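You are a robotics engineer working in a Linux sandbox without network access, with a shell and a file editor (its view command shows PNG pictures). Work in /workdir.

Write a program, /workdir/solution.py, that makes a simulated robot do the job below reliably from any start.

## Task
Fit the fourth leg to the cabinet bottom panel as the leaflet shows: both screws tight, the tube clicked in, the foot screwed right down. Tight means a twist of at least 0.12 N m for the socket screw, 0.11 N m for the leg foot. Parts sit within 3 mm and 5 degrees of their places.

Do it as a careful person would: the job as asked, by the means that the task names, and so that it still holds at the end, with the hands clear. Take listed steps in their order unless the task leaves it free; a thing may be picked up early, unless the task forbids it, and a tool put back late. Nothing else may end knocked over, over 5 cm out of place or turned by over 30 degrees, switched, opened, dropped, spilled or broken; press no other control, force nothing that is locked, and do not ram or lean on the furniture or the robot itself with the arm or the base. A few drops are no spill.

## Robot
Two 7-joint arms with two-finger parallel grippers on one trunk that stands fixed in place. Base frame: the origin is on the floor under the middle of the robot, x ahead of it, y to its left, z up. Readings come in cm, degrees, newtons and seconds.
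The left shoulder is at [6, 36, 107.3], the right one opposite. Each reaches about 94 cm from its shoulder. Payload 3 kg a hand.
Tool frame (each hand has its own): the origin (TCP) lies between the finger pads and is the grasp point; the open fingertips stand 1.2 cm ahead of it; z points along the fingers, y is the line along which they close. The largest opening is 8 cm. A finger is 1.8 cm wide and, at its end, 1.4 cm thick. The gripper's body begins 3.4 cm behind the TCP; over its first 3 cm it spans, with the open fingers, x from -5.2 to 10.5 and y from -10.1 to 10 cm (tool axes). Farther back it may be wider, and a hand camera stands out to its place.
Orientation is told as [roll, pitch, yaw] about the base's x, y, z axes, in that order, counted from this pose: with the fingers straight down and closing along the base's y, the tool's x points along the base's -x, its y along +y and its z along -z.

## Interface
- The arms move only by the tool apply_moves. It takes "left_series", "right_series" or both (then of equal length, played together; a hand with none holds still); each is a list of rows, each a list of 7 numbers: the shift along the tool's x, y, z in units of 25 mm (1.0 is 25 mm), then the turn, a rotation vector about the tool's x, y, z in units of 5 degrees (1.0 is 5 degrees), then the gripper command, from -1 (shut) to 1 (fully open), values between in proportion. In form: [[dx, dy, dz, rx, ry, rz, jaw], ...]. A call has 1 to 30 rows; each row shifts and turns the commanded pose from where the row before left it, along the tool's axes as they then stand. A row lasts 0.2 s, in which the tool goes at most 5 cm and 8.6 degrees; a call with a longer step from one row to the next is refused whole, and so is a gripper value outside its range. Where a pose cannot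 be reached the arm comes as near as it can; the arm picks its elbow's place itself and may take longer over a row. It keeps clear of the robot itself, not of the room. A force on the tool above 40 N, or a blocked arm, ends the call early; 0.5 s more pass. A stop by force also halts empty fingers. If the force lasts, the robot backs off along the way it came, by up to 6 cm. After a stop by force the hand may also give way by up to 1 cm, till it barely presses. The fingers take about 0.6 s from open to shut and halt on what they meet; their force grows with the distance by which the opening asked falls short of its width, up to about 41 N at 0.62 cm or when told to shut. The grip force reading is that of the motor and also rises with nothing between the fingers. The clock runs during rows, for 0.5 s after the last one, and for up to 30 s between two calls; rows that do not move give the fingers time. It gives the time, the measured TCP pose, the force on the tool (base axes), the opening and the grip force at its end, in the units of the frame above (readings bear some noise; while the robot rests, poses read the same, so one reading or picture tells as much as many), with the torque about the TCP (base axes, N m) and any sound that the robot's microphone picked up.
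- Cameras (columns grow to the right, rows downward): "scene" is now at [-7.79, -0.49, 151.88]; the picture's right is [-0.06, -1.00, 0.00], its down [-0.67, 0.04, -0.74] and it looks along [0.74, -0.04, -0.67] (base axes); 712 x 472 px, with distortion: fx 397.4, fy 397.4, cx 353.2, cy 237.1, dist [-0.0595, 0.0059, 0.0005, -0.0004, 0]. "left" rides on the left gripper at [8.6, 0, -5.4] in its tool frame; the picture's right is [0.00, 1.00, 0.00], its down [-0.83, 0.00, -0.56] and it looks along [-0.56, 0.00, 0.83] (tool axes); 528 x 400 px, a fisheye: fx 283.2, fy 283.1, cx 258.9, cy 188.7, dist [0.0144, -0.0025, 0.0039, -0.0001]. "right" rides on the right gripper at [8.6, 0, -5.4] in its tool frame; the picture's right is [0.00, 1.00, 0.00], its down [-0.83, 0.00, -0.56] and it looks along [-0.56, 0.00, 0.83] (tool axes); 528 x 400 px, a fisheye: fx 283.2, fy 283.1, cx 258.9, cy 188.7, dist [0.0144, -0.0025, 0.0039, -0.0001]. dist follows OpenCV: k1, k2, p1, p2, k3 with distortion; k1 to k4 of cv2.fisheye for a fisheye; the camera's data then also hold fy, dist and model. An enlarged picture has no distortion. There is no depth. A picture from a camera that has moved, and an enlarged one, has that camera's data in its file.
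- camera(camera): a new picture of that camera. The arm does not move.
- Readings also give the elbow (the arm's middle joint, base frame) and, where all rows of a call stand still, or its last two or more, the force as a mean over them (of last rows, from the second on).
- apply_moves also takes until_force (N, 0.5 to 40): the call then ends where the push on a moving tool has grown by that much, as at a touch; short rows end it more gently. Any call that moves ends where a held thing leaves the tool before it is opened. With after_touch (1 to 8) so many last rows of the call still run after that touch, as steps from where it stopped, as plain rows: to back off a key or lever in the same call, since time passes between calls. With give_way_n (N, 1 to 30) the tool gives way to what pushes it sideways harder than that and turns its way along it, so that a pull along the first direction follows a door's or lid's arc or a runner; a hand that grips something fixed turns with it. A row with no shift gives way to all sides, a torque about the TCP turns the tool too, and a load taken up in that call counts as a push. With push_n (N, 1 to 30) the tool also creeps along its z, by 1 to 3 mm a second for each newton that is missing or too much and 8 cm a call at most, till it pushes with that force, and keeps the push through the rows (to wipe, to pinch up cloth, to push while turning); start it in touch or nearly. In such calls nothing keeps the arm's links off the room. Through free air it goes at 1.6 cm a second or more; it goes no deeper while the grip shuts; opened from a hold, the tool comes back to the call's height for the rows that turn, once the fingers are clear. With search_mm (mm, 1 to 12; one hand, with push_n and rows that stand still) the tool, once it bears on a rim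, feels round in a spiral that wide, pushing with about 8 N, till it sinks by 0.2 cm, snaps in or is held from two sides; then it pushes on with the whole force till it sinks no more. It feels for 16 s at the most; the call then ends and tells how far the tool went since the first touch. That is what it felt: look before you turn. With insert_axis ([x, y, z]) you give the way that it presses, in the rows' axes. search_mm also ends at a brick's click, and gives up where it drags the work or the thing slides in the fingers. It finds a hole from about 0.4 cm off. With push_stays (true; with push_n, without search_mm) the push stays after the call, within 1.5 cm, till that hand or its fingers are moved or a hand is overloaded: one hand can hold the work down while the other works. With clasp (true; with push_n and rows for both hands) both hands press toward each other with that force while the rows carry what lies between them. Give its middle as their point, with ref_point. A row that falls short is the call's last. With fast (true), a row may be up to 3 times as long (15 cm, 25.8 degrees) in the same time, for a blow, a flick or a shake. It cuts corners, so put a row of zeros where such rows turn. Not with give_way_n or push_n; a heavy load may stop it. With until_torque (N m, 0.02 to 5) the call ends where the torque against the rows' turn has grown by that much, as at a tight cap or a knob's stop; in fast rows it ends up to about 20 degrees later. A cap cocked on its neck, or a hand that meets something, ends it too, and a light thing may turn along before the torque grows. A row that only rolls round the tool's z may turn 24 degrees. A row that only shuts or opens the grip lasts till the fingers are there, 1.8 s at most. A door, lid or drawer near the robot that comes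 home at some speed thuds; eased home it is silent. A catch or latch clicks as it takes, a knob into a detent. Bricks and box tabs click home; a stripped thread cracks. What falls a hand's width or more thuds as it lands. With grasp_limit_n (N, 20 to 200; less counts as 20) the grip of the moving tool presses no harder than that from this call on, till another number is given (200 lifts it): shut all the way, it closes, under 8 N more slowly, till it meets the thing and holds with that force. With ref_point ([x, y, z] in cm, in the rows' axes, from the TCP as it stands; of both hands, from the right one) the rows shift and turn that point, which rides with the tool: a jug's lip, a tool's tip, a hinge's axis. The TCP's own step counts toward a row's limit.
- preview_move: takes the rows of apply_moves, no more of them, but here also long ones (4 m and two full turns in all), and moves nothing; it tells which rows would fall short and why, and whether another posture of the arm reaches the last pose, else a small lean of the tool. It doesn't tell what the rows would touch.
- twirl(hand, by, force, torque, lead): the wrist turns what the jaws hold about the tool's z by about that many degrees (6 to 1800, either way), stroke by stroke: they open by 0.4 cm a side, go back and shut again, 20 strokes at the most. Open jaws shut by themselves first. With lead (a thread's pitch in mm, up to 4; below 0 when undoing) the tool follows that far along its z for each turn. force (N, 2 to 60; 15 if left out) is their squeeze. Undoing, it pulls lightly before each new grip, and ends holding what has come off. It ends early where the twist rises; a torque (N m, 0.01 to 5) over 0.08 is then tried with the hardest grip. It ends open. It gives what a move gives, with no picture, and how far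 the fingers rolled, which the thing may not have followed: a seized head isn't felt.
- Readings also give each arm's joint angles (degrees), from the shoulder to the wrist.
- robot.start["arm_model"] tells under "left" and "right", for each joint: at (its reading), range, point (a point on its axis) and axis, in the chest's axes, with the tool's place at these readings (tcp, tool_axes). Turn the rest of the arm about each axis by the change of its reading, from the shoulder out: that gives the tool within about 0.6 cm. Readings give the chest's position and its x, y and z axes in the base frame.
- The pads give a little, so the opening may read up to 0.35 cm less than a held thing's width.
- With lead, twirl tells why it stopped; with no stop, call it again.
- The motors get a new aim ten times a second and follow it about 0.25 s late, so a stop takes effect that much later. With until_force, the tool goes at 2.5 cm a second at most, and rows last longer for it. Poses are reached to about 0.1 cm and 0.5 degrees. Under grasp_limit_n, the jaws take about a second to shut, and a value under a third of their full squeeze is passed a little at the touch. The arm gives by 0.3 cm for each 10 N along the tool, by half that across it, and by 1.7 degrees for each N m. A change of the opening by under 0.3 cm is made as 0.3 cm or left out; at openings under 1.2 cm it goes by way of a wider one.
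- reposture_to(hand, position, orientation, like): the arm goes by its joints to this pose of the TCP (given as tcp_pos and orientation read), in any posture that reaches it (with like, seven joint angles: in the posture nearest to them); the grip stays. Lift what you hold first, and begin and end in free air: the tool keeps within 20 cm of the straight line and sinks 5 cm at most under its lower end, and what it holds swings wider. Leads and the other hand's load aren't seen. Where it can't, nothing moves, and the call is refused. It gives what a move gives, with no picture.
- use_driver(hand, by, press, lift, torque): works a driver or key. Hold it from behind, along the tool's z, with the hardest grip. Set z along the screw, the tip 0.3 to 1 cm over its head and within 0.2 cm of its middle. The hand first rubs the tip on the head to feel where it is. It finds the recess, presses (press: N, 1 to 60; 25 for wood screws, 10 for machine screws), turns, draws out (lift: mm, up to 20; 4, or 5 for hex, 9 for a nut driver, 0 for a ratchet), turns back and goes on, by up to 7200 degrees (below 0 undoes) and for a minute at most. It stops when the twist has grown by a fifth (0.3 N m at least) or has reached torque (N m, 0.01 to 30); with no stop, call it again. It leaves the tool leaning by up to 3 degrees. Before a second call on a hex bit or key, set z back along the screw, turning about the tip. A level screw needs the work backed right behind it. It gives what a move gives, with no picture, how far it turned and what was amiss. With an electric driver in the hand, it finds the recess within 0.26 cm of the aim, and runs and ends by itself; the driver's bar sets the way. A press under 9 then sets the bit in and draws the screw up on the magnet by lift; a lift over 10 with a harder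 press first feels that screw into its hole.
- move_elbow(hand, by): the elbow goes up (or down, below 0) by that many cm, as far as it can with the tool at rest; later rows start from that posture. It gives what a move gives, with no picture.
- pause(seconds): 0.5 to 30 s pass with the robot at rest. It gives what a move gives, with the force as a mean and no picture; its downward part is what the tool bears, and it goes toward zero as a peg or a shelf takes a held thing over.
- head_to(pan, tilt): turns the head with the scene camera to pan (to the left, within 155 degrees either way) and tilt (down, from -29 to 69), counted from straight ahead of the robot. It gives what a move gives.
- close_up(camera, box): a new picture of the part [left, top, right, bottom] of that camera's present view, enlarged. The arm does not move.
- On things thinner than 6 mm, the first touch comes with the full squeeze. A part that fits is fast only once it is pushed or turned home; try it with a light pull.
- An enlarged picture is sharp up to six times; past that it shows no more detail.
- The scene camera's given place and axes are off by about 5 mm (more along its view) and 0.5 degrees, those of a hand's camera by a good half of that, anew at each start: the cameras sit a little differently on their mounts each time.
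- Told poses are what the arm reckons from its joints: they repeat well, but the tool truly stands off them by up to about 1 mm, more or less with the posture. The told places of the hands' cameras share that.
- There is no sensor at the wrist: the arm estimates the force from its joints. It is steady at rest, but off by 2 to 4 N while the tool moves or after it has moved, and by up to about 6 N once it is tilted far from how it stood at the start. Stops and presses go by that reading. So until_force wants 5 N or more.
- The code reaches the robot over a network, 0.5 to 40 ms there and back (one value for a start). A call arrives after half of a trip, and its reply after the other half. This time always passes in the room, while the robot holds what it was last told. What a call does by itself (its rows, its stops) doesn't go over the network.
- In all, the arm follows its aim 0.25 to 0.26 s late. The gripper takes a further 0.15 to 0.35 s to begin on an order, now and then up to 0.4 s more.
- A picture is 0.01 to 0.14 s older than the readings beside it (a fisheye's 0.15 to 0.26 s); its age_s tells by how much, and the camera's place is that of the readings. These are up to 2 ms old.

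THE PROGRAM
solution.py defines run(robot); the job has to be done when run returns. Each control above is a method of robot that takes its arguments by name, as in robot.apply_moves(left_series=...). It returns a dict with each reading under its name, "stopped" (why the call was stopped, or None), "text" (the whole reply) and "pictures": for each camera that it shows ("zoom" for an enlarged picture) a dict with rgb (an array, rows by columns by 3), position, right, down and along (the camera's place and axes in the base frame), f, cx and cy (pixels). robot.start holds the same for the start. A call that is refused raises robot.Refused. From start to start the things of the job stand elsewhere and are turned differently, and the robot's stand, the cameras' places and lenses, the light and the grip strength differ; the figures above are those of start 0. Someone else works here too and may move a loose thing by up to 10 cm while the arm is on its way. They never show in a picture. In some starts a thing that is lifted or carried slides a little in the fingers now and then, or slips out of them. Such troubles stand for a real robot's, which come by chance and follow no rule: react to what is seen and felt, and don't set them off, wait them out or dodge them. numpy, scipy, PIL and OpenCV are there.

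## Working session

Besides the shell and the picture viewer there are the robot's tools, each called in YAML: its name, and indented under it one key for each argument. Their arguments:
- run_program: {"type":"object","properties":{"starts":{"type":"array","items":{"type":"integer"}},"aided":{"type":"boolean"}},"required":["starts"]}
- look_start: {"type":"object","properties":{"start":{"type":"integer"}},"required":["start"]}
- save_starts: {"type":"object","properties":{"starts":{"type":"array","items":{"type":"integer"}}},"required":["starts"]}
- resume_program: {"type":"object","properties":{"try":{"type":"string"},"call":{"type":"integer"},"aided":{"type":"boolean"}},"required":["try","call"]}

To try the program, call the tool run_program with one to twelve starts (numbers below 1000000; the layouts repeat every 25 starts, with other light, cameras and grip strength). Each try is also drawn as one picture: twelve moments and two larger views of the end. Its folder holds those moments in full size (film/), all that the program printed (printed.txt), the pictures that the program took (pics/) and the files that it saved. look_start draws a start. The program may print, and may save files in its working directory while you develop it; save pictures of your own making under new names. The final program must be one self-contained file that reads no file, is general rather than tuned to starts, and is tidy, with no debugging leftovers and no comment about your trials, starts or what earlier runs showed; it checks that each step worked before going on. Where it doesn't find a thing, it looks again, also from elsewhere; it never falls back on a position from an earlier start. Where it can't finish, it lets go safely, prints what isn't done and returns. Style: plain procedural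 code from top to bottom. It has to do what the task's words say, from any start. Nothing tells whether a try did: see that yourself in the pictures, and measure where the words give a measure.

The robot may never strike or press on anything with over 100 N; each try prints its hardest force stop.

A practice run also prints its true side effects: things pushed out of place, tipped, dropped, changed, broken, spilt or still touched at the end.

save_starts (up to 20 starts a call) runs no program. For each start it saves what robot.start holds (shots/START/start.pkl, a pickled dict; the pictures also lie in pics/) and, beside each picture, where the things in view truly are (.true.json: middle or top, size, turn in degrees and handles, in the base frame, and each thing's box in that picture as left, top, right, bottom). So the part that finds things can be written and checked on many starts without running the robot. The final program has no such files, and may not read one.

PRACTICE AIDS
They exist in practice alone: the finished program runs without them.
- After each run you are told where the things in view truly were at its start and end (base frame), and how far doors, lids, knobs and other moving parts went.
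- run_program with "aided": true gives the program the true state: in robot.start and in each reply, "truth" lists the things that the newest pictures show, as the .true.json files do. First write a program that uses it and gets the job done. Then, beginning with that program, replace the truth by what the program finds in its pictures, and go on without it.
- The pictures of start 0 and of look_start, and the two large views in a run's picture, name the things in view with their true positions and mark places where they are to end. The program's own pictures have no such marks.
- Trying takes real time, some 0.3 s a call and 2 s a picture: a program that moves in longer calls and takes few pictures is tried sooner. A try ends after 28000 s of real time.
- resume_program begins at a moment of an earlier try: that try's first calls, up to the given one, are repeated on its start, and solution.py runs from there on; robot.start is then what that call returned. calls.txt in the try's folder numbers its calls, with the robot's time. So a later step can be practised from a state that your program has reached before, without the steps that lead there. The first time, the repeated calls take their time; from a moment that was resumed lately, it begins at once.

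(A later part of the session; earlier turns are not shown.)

```bash
cd /workdir; wc -l src/*.py; cat src/a_shapes.py src/b_vision.py
```

```text
  202 src/a_shapes.py
  424 src/b_vision.py
  285 src/c_motion.py
  371 src/d_looking.py
  344 src/e_handling.py
  453 src/f_job.py
 2079 total
"""Fit the fourth levelling leg to the cabinet bottom panel.

The left hand assembles: socket, two screws, tube, foot. The right hand fetches what the
left one cannot reach. Things are found by fitting their shapes to the pictures.
Lengths are in cm and angles in degrees; a pose is a 4 x 4 matrix in the base frame.
"""
import contextlib
import functools
import heapq
import itertools

import cv2
import numpy as np
from scipy.optimize import least_squares, minimize
from scipy.spatial.transform import Rotation

# ---------------------------------------------------------------- poses

X, Y, Z = np.eye(3)
inv = np.linalg.inv
norm = np.linalg.norm


def unit(vector):
    return np.asarray(vector, float) / max(norm(vector), 1e-9)


def shift(x=0.0, y=0.0, z=0.0):
    pose = np.eye(4)
    pose[:3, 3] = x, y, z
    return pose


def turn(axis, angle=1.0):
    """Turn about the axis by the angle times the axis' length."""
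    pose = np.eye(4)
    pose[:3, :3] = cv2.Rodrigues(np.radians(angle) * np.asarray(axis, float))[0]
    return pose


def turn_vector(pose):
    return np.degrees(Rotation.from_matrix(pose[:3, :3]).as_rotvec())


def swing(source, target):
    """The smallest turn that takes one direction to another."""
    return turn(unit(np.cross(source, target)), angle_between(source, target))


def angle_between(a, b):
    return np.degrees(np.arctan2(norm(np.cross(a, b)), np.dot(a, b)))


def apply(pose, points):
    return np.asarray(points) @ pose[:3, :3].T + pose[:3, 3]


def about(point, motion):
    """The motion, taken about the given point instead of the origin."""
    return shift(*point) @ motion @ shift(*-np.asarray(point))


def heading(vector):
    return np.degrees(np.arctan2(vector[1], vector[0]))


def wrap(angle, period=360):
    return (angle + period / 2) % period - period / 2


def distance(a, b):
    return norm(a[:3, 3] - b[:3, 3])


def turn_between(a, b):
    return norm(turn_vector(inv(a) @ b))


def grid(x_range, y_range, step):
    return np.mgrid[x_range[0]:x_range[1]:step, y_range[0]:y_range[1]:step].reshape(2, -1).T


# ---------------------------------------------------------------- shapes

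TABLE = 74.0
PANEL_TOP = 1.9
SEAT = shift(12.2, -8.75, PANEL_TOP)          # the free socket's place on the panel
FITTED = [(-12.2, -8.75), (-12.2, 8.75), (12.2, 8.75)]
PEG_HOLES = [(0, -1.2, 0), (0, 1.2, 0)]
SCREW_HOLES = [(-3.3, 0, 0), (3.3, 0, 0)]
SCREW_STANDS = [(-2.5, 0, 2.2), (2.5, 0, 2.2)]  # where the screws' tips are in their block
PEG, PLATE, BOSS = 0.9, 0.5, 2.6              # heights of the socket, from the underside of its plate
TUBE_LENGTH, FOOT_HEIGHT, SCREW_LENGTH, DRIVER_LENGTH = 7.5, 4.1, 2.1, 22.0
THREAD_LENGTH = 1.8
TUBE_TOP = PLATE + TUBE_LENGTH                # heights of a fitted leg over the panel
LEG_HEIGHT = TUBE_TOP + FOOT_HEIGHT - THREAD_LENGTH


def slab(colour, length, width, bottom, top, corner=0.0, x=0.0, y=0.0):
    """A box with rounded upright edges, with points on its edges and points inside it."""
    middle = np.array([x, y, (bottom + top) / 2])
    half = np.array([length, width, top - bottom]) / 2
    rim = []
    for quarter, signs in enumerate(((1, 1), (-1, 1), (-1, -1), (1, -1))):
        for angle in np.linspace(0, np.pi / 2, 7 if corner else 1) + quarter * np.pi / 2:
            rim.append((half[:2] - corner) * signs + corner * np.array([np.cos(angle), np.sin(angle)]))
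    edges = np.array([(*point, z) for point in rim for z in (-half[2], half[2])])
    steps = [np.linspace(-1, 1, int(min(2 + size / 1.5, 7))) * max(size - 0.25 - 0.3 * corner, 0) for size in half]
    inner = np.unique(list(itertools.product(*steps)), axis=0)
    return dict(colour=colour, middle=middle, half=half, corner=corner, outline=edges + middle, inner=inner + middle)


def rod(colour, diameter, bottom, top, x=0.0, y=0.0):
    return slab(colour, diameter, diameter, bottom, top, diameter / 2, x, y)


def board(side, face, length, width, height):
    return [slab(side, length, width, 0, height), slab(face, length, width, height - 0.01, height)]


def leg(x=0.0, y=0.0, z=0.0):
    """Plate, boss, tube and foot of a fitted leg."""
    return [slab('black', 8.8, 4.8, z, z + PLATE, 0.8, x, y), rod('black', 4.1, z + PLATE, z + BOSS, x, y),
            rod('any', 3.4, z + BOSS, z + TUBE_TOP, x, y), rod('black', 5.1, z + LEG_HEIGHT - 1.2, z + LEG_HEIGHT, x, y)]


# Each thing is a list of parts, stacked along its z. The socket's origin is under its
# plate, the driver's and the screw's at the tip, the foot's at the end of its stud. The tube's
# origin is its middle, and its z points to the countersunk end, which takes the foot.
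SHAPES = {
    'panel': board('any', 'white', 37, 28, PANEL_TOP) + [part for x, y in FITTED for part in leg(x, y, PANEL_TOP)],
    'driver': [rod('any', 0.6, 0, 8), rod('any', 3.0, 8, 11), slab('red', 4.1, 4.1, 11.1, DRIVER_LENGTH - 0.2, 0.7)],
    'tool block': board('wood', 'lit wood', 10.5, 7, 7),
    'parts block': board('wood', 'lit wood', 22, 6, 3),
    'screw block': board('wood', 'lit wood', 10, 5, 3),
    'screwdriver': [rod('any', 0.6, -15.7, -4.7), rod('orange', 2.5, -5.3, -3.3),
                    rod('orange', 2.9, 3.1, 4.7), rod('black', 3.1, -3.3, 3.1)],
    'socket': leg()[:2],
    'foot': [rod('black', 2.1, 0, THREAD_LENGTH), rod('black', 2.9, THREAD_LENGTH, 2.9),
             rod('black', 5.1, 2.9, FOOT_HEIGHT)],
    'tube': [rod('grey', 3.4, -TUBE_LENGTH / 2, TUBE_LENGTH / 2)],
    'screw': [rod('steel', 0.38, 0, 0.15), rod('steel', 0.57, 0.15, 1.6),
              rod('steel', 1.05, 1.6, 1.95), rod('steel', 0.87, 1.95, SCREW_LENGTH)],
}

# The end of the driver, with its point.
BIT = [rod('any', 0.55, 0.8, 2.5), rod('any', 0.65, 2.5, 4.0)]
BIT[0]['outline'] = np.vstack([BIT[0]['outline'], (0, 0, 0)])

# The edges, as radius and depth, that show on the tube's two ends.
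COUNTERSUNK_END = [(1.7, 0), (1.28, 0), (1.175, 0.12)]
CHAMFERED_END = [(1.6, 0), (1.175, 0)]

# The ways in which each thing rests on a level top, before it is turned about the upright and shifted.
LEVEL = np.eye(4)
STANCES = {
    'panel': [LEVEL],
    'driver': [shift(z=0.6)],
    'tool block': [LEVEL],
    'parts block': [LEVEL],
    'screw block': [LEVEL],
    'screwdriver': [shift(z=1.5) @ turn(Y, 90)],
    'socket': [shift(z=0.95) @ turn(Y, 12.5)],
    'foot': [LEVEL, shift(x=-2, z=0.85) @ turn(Y, 60), shift(z=FOOT_HEIGHT) @ turn(Y, 180)],
    'tube': [shift(z=1.7) @ turn(Y, 90), shift(z=TUBE_LENGTH / 2)],
    'screw': [shift(x=-1.17, z=0.24) @ turn(Y, 80)],
}


def outline(parts, pose=LEVEL):
    return apply(pose, np.vstack([part['outline'] for part in parts]))


def middle(parts, pose=LEVEL):
    points = outline(parts)
    return apply(pose, (points.min(0) + points.max(0)) / 2)


def skin(parts, step=1.7):
    """Points spread over the parts' surfaces."""
    points = []
    for part in parts:
        half, corner = part['half'], part['corner']
        box = np.array(list(itertools.product(*[np.linspace(-size, size, int(2 * size / step) + 2) for size in half])))
        box = box[np.isclose(np.abs(box), half).any(1)]
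        core = np.clip(box[:, :2], corner - half[:2], half[:2] - corner)
        beyond = box[:, :2] - core
        box[:, :2] = core + beyond * corner / np.maximum(norm(beyond, axis=1, keepdims=True), corner + 1e-9)
        points.append(box + part['middle'])
    return np.vstack(points)


def gaps(points, parts, pose):
    """Each point's distance from the parts; below zero inside them."""
    local = apply(inv(pose), points)[:, None]
    corners = np.array([part['corner'] for part in parts])
    out = np.abs(local - [part['middle'] for part in parts]) - [part['half'] for part in parts]
    x, y, z = out[..., 0] + corners, out[..., 1] + corners, out[..., 2]
    side = np.hypot(np.maximum(x, 0), np.maximum(y, 0)) + np.minimum(np.maximum(x, y), 0) - corners
    return (np.hypot(np.maximum(side, 0), np.maximum(z, 0)) + np.minimum(np.maximum(side, z), 0)).min(1)


# ---------------------------------------------------------------- pictures

def camera_pose(picture):
    pose = shift(*picture['position'])
    pose[:3, :3] = Rotation.from_matrix(np.transpose([picture[key] for key in ('right', 'down', 'along')])).as_matrix()
    return pose


def project(view, points):
    local = (np.asarray(points) - view['pose'][:3, 3]) @ view['pose'][:3, :3]
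    return local[..., :2] / np.maximum(local[..., 2:], 0.5) * view['f'] + view['centre']


def back_project(view, pixels, height):
    """The points at that height which show at the pixels."""
    flat = (np.atleast_2d(pixels) - view['centre']) / view['f']
    rays = np.c_[flat, np.ones(len(flat))] @ view['pose'][:3, :3].T
    eye = view['pose'][:3, 3]
    return eye + rays * ((height - eye[2]) / np.minimum(rays[:, 2:], -1e-3))


def in_picture(view, points, border=0):
    pixels = project(view, points)
    return np.all((pixels >= border) & (pixels < np.array(view['light'].shape[::-1]) - 1 - border), axis=-1)


def make_view(picture):
    """An enlarged picture with its camera: grey values, and logarithms of brightness and of two colour ratios."""
    rgb = cv2.GaussianBlur(picture['rgb'].astype(np.float32), (0, 0), 1.0)
    colour = np.log(rgb + 4)
    return dict(pose=camera_pose(picture), f=picture['f'], centre=np.array([picture['cx'], picture['cy']]),
                grey=rgb.mean(2), hidden=np.zeros(rgb.shape[:2], bool),
                light=colour.mean(2), warm=colour[..., 0] - colour[..., 2], red=colour[..., 0] - colour[..., 1])


def sample(image, pixels):
    pixels = np.asarray(pixels, np.float32)
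    flat = pixels.reshape(-1, pixels.shape[-2], 2)
    values = cv2.remap(np.asarray(image, np.float32), flat, None, cv2.INTER_LINEAR, borderMode=cv2.BORDER_REPLICATE)
    return values.reshape(pixels.shape[:-1])


def pixels_per_cm(view, point):
    return view['f'] / ((point - view['pose'][:3, 3]) @ view['pose'][:3, 2])


def above(values, level, softness):
    return np.clip((values - level) / softness, -1, 1)


def colour_evidence(view):
    """For each colour, how much each pixel speaks for it (1) or against it (-1).

    Colours are judged against the blue table top, which takes out the light's strength and cast.
    """
    smooth = cv2.blur(view['warm'], (7, 7))
    lit = (view['light'] > np.median(view['light']) - 0.7) & ~view['hidden']
    blue = lit & (smooth < np.percentile(smooth[lit], 4) + 0.08)
    light, warm, red = (view[key] - np.median(view[key][blue]) for key in ('light', 'warm', 'red'))
    table = np.minimum(-above(cv2.blur(warm, (3, 3)), 0.115, 0.05), above(light, -1.3, 0.2))
    plain = np.minimum(-table, np.maximum(-above(warm, 0.52, 0.1), -above(light, -1.3, 0.2)))
    tinted = above(warm, 0.58, 0.1)
    wood = np.minimum(tinted, -above(red, 0.56, 0.06))
    evidence = {
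        'white': np.minimum(plain, above(light, 0.42, 0.1)),
        'grey': np.minimum.reduce([plain, -above(light, 0.5, 0.1), np.maximum(above(light, -0.45, 0.15), 0.6)]),
        'black': np.minimum(plain, -above(light, -0.15, 0.15)),
        'wood': np.minimum(wood, 0.7 - 0.3 * above(light, 0.1, 0.15)),
        'lit wood': np.minimum(wood, 0.5 + 0.5 * above(light, 0.1, 0.15)),
        'orange': np.minimum.reduce([tinted, above(red, 0.5, 0.05), -above(red, 1.0, 0.1)]),
        'red': above(red, 1.0, 0.15),
        'steel': np.minimum(-tinted, above(light, -0.3, 0.2)),
    }
    # Another thing may stand in front, so only bare table speaks fully against a colour.
    evidence = {key: np.maximum(value, -0.65 - 0.35 * table) for key, value in evidence.items()}
    evidence.update(any=-0.3 * table, table=table)
    return {key: value * ~view['hidden'] for key, value in evidence.items()}


def paint(view, parts, pose):
    """The picture region that the parts cover, and for each of its pixels the number of the part."""
    outlines = [project(view, apply(pose, part['outline'])) for part in parts]
    size = view['light'].shape[::-1]
    low = np.clip(np.min([points.min(0) for points in outlines], 0), 0, np.subtract(size, 1)).astype(int)
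    high = np.clip(np.max([points.max(0) for points in outlines], 0) + 2, low + 1, size).astype(int)
    labels = np.zeros((high - low)[::-1], np.uint8)
    eye = (view['pose'][:3, 3] - pose[:3, 3]) @ pose[:3, 2]
    for index in np.argsort([-abs(part['middle'][2] - eye) for part in parts]):
        hull = cv2.convexHull(np.round(np.clip(outlines[index] - low, -3e4, 3e4) * 16).astype(np.int32))
        cv2.fillConvexPoly(labels, hull, int(index) + 1, shift=4)
    return (slice(low[1], high[1]), slice(low[0], high[0])), labels


def agreement(view, evidence, parts, pose):
    """The evidence summed over the shape's picture, and the area that this picture has."""
    region, labels = paint(view, parts, pose)
    total = area = 0.0
    for number, part in enumerate(parts, 1):
        mask = (labels == number).view(np.uint8)
        count = cv2.countNonZero(mask)
        total += count * cv2.mean(evidence[part['colour']][region], mask)[0]
        area += count * (part['colour'] != 'any')
    return total, max(area, 1.0)


def silhouette(view, parts, pose, margin=0):
    region, labels = paint(view, parts, pose)
    mask = np.zeros(view['light'].shape, np.uint8)
    mask[region] = labels > 0
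    return cv2.dilate(mask, np.ones((2 * margin + 1,) * 2, np.uint8)) > 0


def refine(view, evidence, parts, posed, steps, tolerance=0.02, stiffness=0.0):
    """Fit the shape, whose pose is posed(values). Gives the pose and the share of it that agrees."""
    steps = np.array(steps, float)
    area = agreement(view, evidence, parts, posed(0 * steps))[1]

    def misfit(values):
        return stiffness * values @ values - agreement(view, evidence, parts, posed(values * steps))[0] / area

    values = 0 * steps
    for size in (1.0, 0.3):
        simplex = values + size * np.vstack([0 * steps, np.eye(len(steps))])
        values = minimize(misfit, values, method='Nelder-Mead', options=dict(
            initial_simplex=simplex, xatol=tolerance, fatol=1.0, maxfev=60 * len(steps))).x
    total, area = agreement(view, evidence, parts, posed(values * steps))
    return posed(values * steps), total / area


def slid(pose):
    """The poses that a thing takes when it is shifted and turned on a level top."""
    return lambda values: shift(*values[:2]) @ about(pose[:3, 3], turn(Z, values[2])) @ pose


def refine_standing(view, evidence, name, pose):
    extent = np.ptp(outline(SHAPES[name], pose), axis=0)[:2].max()
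    step = min(0.8, extent / 8)
    return refine(view, evidence, SHAPES[name], slid(pose), (step, step, 125 * step / extent), tolerance=0.05)


def search(view, evidence, name, rests):
    """Try the thing in all headings, for each stance at its spots, and refine the best tries."""
    parts = [part for part in SHAPES[name] if part['colour'] != 'any']
< truncated lines 354-365 >
... > 0.15]
        tries = []
        for yaw in range(0, 360, 12) if len(spots) else ():
            pose = turn(Z, yaw) @ stance
            scores = np.hstack([votes(part, pose, spots) for part in parts]).mean(1)
            tries += [shift(*spot) @ pose for spot in spots[np.argsort(-scores)[:4]]]
        chosen = []
        for pose in sorted(tries, key=lambda pose: -agreement(view, evidence, SHAPES[name], pose)[0]):
            if len(chosen) < 4 and all(distance(pose, other) > 3 or turn_between(pose, other) > 40 for other in chosen):
                chosen.append(pose)
        fits += [refine_standing(view, evidence, name, pose) for pose in chosen]
    return max(fits, default=(None, -1.0), key=lambda fit: agreement(view, evidence, SHAPES[name], fit[0])[0])


def explain(view, evidence, name, pose):
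    """Take the pixels that a thing accounts for out of the evidence for other things."""
    parts = SHAPES[name][2:] if name == 'panel' else SHAPES[name]
    for colour in {part['colour'] for part in parts}:
        mask = silhouette(view, [part for part in parts if part['colour'] == colour], pose, 2)
        for key in ('wood', 'lit wood') if 'wood' in colour else ('grey', 'black', 'orange'):
            evidence[key][mask] = np.minimum(evidence[key][mask], -0.2)


def rim_points(view, parts, pose):
    """Points on the shape's visible outline, in its own frame, and the outward way at each in the picture."""
    points, normals = [], []
    for part in parts:
        pixels = project(view, apply(pose, part['outline']))
        ring = cv2.convexHull(pixels.astype(np.float32), returnPoints=False).ravel()
        for start, end in zip(ring, np.roll(ring, -1)):
            edge = pixels[end] - pixels[start]
            count = int(norm(edge) / 6 + 0.7)
            for share in (np.arange(count) + 0.5) / max(count, 1):
                points.append(part['outline'][start] * (1 - share) + part['outline'][end] * share)
                normals.append(unit([edge[1], -edge[0]]))
    points, normals = np.array(points), np.array(normals)
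    covered = silhouette(view, parts, pose) | view['hidden']
    beside = project(view, apply(pose, points)) + 3 * normals
    visible = in_picture(view, apply(pose, points), 8) & (sample(covered, beside) < 0.5)
    return points[visible], normals[visible]


def fit_outline(view, parts, posed, spreads, reaches):
    """Fit a shape's outline to the edges of something dark on a light ground.

    The pose is posed(values), and the values are expected within their spreads. One more value is the
    width by which all edges seem to lie too far out. Gives the pose and the share of the outline that is on an edge.
    """
    spreads = np.r_[spreads, 0.03]
    values = np.zeros(len(spreads))
    scale = pixels_per_cm(view, middle(parts, posed(values)))
    for reach in reaches:
        points, normals = rim_points(view, parts, posed(values))
        if len(points) < 12:
            return posed(values), 0.0
        pixels = project(view, apply(posed(values), points))
        offsets = np.arange(-int(reach * scale) - 2, int(reach * scale) + 3)
        slopes = np.gradient(sample(view['grey'], pixels[:, None] + offsets[:, None] * normals[:, None]), axis=1)
        peaks = np.maximum(slopes - 0.7 * slopes.max(1, keepdims=True), 0)
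        peaks *= np.abs(offsets - offsets[slopes.argmax(1), None]) < 5
        edges = pixels + normals * (peaks @ offsets / (peaks.sum(1) + 1e-6))[:, None]
        strong = slopes.max(1) > max(0.25 * np.percentile(slopes.max(1), 80), 1.0)

        def misses(values):
            return np.sum((project(view, apply(posed(values), points)) - edges) * normals, axis=1)[strong] / scale + values[-1]

        def residuals(values):
            bounded = np.arctan(misses(values) / (0.15 * reach)) * 0.15 * reach
            return np.r_[bounded / (0.004 * np.sqrt(len(points))), values / spreads]

        values = least_squares(residuals, values, x_scale=spreads).x
    return posed(values), np.sum(np.abs(misses(values)) < 0.04) / len(points)


def find_tip(view, pose):
    """Lay the outline of the driver's bit on its faint edges. Gives the tip's place and the mean contrast."""
    points, normals = rim_points(view, BIT, pose)
    shifts = grid((-1.6, 1.6), (-1.6, 1.6), 0.02) * pixels_per_cm(view, pose[:3, 3])
    spots = project(view, apply(pose, points)) + shifts[:, None]
    contrast = sample(view['light'], spots + 3 * normals) - sample(view['light'], spots - 3 * normals)
    contrast = np.clip(contrast, -0.1, 0.1).mean(1)
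    return back_project(view, project(view, pose[:3, 3]) + shifts[contrast.argmax()], pose[2, 3])[0], contrast.max()


def fit_tube_end(view, end, rings):
    """Lay the tube's flanks and the rings (radius, depth) of one end on the picture's edges. Gives their mean contrast."""
    eye = apply(inv(end), view['pose'][:3, 3])
    facing = np.arctan2(eye[1], eye[0])
    points, ways = [], []
    for (radius, depth), angle in itertools.product(rings, np.radians(np.arange(0, 360, 6))):
        if not depth or np.cos(angle) < -0.3:
            points.append([radius * np.cos(facing + angle), radius * np.sin(facing + angle), -depth])
            ways.append([-np.sin(facing + angle), np.cos(facing + angle), 0])
    for side, depth in itertools.product((-1, 1), np.arange(0.3, 2.3, 0.07)):
        angle = facing + side * np.arccos(min(1.7 / norm(eye[:2]), 1))
        points.append([1.7 * np.cos(angle), 1.7 * np.sin(angle), -depth])
        ways.append(Z)
    along = project(view, apply(end, np.add(points, 0.01 * np.array(ways)))) - project(view, apply(end, points))
    normals = along[:, ::-1] * [1, -1] / norm(along, axis=1, keepdims=True)
    scale = pixels_per_cm(view, end[:3, 3])

    def contrast(images, pixels, reach):
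        light, warm = (sample(image, pixels + reach * normals) - sample(image, pixels - reach * normals) for image in images)
        return np.tanh(np.hypot(light, 2 * warm) / 0.15).mean(-1)

    def pixels(values):
        return project(view, apply(shift(*view['pose'][:3, :3] @ values[:3]) @ end @ turn([*values[3:], 0], 10), points))

    values, best = np.zeros(5), 0.0
    for reach in (0.06, 0.035, 0.02):
        images = [cv2.GaussianBlur(view[key], (0, 0), 0.6 * reach * scale) for key in ('light', 'warm')]
        if not best:
            shifts = grid((-1.3, 1.3), (-1.3, 1.3), 0.04)
            values[:2] = shifts[contrast(images, pixels(values) + scale * shifts[:, None], reach * scale).argmax()]
        simplex = values + reach * np.vstack([np.zeros(5), np.diag([1, 1, 6, 3, 3])])
        fit = minimize(lambda values: -contrast(images, pixels(values), reach * scale), values,
                       method='Nelder-Mead', options=dict(initial_simplex=simplex, xatol=0.003, fatol=1.0))
        values, best = fit.x, -fit.fun
    return best


def round_spots(view, point):
    """The middles and diameters of the round dark spots on the light, level top that the point lies on."""
    size = int(1.8 * pixels_per_cm(view, point)) | 1
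    white = cv2.morphologyEx(view['grey'], cv2.MORPH_CLOSE, np.ones((size, size), np.uint8))
    dark = (view['grey'] < 0.65 * white) & (white > 0.4 * white.max()) & ~view['hidden']
    spots = []
    for contour in cv2.findContours(dark.astype(np.uint8), cv2.RETR_LIST, cv2.CHAIN_APPROX_NONE)[0]:
        rim = back_project(view, contour[:, 0], point[2])
        moments = cv2.moments(rim[:, :2].astype(np.float32))
        diameter = 2 * np.sqrt(moments['m00'] / np.pi)
        if 0.35 < diameter < 1.35:
            centre = np.array([moments['m10'] / moments['m00'], moments['m01'] / moments['m00'], point[2]])
            if norm(rim - centre, axis=1).max() < 0.65 * diameter:
                spots.append((centre, diameter))
    return spots


def find_holes(view, expected):
    """The seat's pose and the pixels of its four holes, or None. The pose is headed like the expected one."""
    spots = round_spots(view, expected[:3, 3])
    pegs, pilots = ([centre for centre, diameter in spots if (diameter > 0.8) == wide] for wide in (True, False))
    for pair, ends in itertools.product(itertools.permutations(pegs, 2), itertools.permutations(pilots, 2)):
        holes = np.array(pair + ends)
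        seat = shift(*holes.mean(0)) @ turn(Z, heading(ends[1] - ends[0]))
        if turn_between(seat, expected) < 90 and np.abs(apply(seat, PEG_HOLES + SCREW_HOLES) - holes).max() < 0.25:
            return seat, project(view, holes)
    return None


# ---------------------------------------------------------------- what is where

PLACES = {}                                   # pose of each loose thing that no hand holds
HELD = {}                                     # hand: name of the thing and its pose in the tool frame
FALLEN = []                                   # the points where a screw has left the hand
HOMES = {}                                    # where the things belong that have to go back
DONE = []                                     # the finished parts of the job
EDGES = {}                                    # the table top's near, right and left edge
BACK_EDGE = 101.0                             # the leaflet stands behind this
SEARCH_ORDER = [['panel'], ['driver'], ['tool block'], ['parts block'], ['screw block'],
                ['socket'], ['screwdriver'], ['foot', 'tube']]
THINGS = sum(SEARCH_ORDER, [])


def seat():
    return PLACES['panel'] @ SEAT


def on_table(points, margin):
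    x, y = np.asarray(points)[..., 0], np.asarray(points)[..., 1]
    return ((x > EDGES['near'] + margin) & (x < BACK_EDGE)
            & (y > EDGES['right'] + margin) & (y < EDGES['left'] - margin))


def table_evidence(view):
    """Colour evidence without the floor, the walls and the leaflet."""
    evidence = colour_evidence(view)
    rows, columns = np.indices(view['light'].shape)
    ground = back_project(view, np.c_[columns.ravel(), rows.ravel()], TABLE)
    if not EDGES:
        bare = cv2.erode(evidence['table'], np.ones((5, 5))).ravel() > 0.5
        (near, right, _), (_, left, _) = np.percentile(ground[bare], (0.1, 99.9), axis=0)
        EDGES.update(near=near, right=right, left=left)
    outside = ~on_table(ground, -1.0).reshape(rows.shape)
    for key in ('white', 'grey', 'black', 'wood', 'lit wood', 'orange'):
        evidence[key][outside] = np.minimum(evidence[key][outside], -0.2)
    return evidence


def possible_rests(name, near, radius):
    """The stances in which the thing could be, each with the spots where it could be so."""
    spots = grid((EDGES['near'], BACK_EDGE), (EDGES['right'], EDGES['left']), 1.4)
    spots = np.c_[spots, np.full(len(spots), TABLE)]
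    if name == 'tool block' and 'driver' in PLACES:
        near, radius = PLACES['driver'][:3, 3], 3.5
    if near is not None:
        spots = spots[norm(spots[:, :2] - near[:2], axis=1) < radius]
    if name in ('socket', 'foot', 'tube') and 'panel' in PLACES:
        spots[gaps(spots, SHAPES['panel'], PLACES['panel']) <= 0.01, 2] += PANEL_TOP
    if name == 'socket' and 'parts block' in PLACES:
        raised = gaps(spots, SHAPES['parts block'], PLACES['parts block'])
        return [(LEVEL, spots[raised < 1] + 3 * Z), (STANCES[name][0], spots[raised > 4])]
    return [(stance, spots) for stance in STANCES[name]]


def seek(view, evidence, names, near=None, radius=np.inf):
    """Search for things that may be taken for each other. Gives the poses that explain the picture best."""
    results = []
    for order in itertools.permutations(names):
        rest = {key: value.copy() for key, value in evidence.items()}
        found, total = {}, 0.0
        for name in order:
            pose, share = search(view, rest, name, possible_rests(name, near, radius))
            if share > 0.25:
                found[name] = pose
                total += agreement(view, rest, SHAPES[name], pose)[0]
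                explain(view, rest, name, pose)
        results.append((total, found))
    return max(results, key=lambda result: result[0])[1]


def steel_evidence(view, scale):
    """How much each pixel speaks for a loose screw.

    That is the neutral colour on the table and the blocks, the grey on the panel, and the light on the socket's plate.
    """
    evidence, light = table_evidence(view), view['light']
    steel = np.maximum.reduce([evidence[key] for key in ('white', 'grey', 'black')])
    steel[silhouette(view, SHAPES['panel'][:1], PLACES['panel'], int(0.2 * scale))] = 0
    top = silhouette(view, [slab('any', 36.5, 27.5, PANEL_TOP, PANEL_TOP)], PLACES['panel'])
    if top.any():
        shade = np.percentile(light[top], 85) - light[top]
        steel[top] = np.minimum(above(shade, 0.4, 0.1), -above(shade, 1.12, 0.1))
    plate = silhouette(view, [slab('any', 8.4, 4.4, PLATE, PLATE, 0.8)], seat())
    sheen = cv2.morphologyEx(light, cv2.MORPH_TOPHAT, np.ones((int(1.6 * scale),) * 2, np.uint8))
    steel[plate] = above(sheen[plate], 0.35, 0.1)
    for operation, size in ((cv2.MORPH_OPEN, 0.22), (cv2.MORPH_CLOSE, 0.4), (cv2.MORPH_OPEN, 0.3)):
        steel = cv2.morphologyEx(steel, operation, cv2.getStructuringElement(cv2.MORPH_ELLIPSE, (int(size * scale) | 1,) * 2))
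    return steel * ~view['hidden']


def spot_screw(view, point):
    """The pose of the likeliest lying screw in a picture about the point, and a score of its likeness."""
    scale = pixels_per_cm(view, point)
    steel = steel_evidence(view, scale)
    blobs = dict(view, grey=cv2.GaussianBlur(-50 * steel, (0, 0), 0.04 * scale))
    known = view['hidden'].copy()
    for name, pose in PLACES.items():
        rods = [part for part in SHAPES[name] if part['corner'] == part['half'][0]]
        if rods and name != 'screw':
            known |= silhouette(view, rods, pose, int(0.4 * scale))
    fits = []
    for contour in cv2.findContours((steel > 0.2).astype(np.uint8), cv2.RETR_LIST, cv2.CHAIN_APPROX_NONE)[0]:
        for height in (3, PANEL_TOP + PLATE, PANEL_TOP, 0):
            rim = back_project(view, contour[:, 0], TABLE + height + 0.4) - 0.4 * Z
            spot = rim.mean(0)
            if room(np.array([spot - 0.1 * Z]), ['screw']) < 0:
                break
        radius = cv2.minEnclosingCircle(rim[:, :2].astype(np.float32))[1]
        if 0.7 < radius < 1.9 and in_picture(view, rim + 0.4 * Z, 3).all() and sample(known, contour[:, 0]).mean() < 0.6:
            axis = heading(np.linalg.svd(rim - spot, full_matrices=False)[2][0])
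            for angle in (axis, axis + 180):
                pose = shift(*spot) @ turn(Z, angle) @ STANCES['screw'][0]
                pose, edged = fit_outline(blobs, SHAPES['screw'], slid(pose), (0.3, 0.3, 15), (0.4, 0.25))
                if height == PANEL_TOP:
                    pose, edged = fit_outline(view, SHAPES['screw'], slid(pose), (0.3, 0.3, 15), (0.2, 0.1))
                fits.append((pose, edged * np.divide(*agreement(view, {'steel': steel / 2 + 0.5}, SHAPES['screw'], pose))))
    return max(fits, key=lambda fit: fit[1], default=(None, 0))
```

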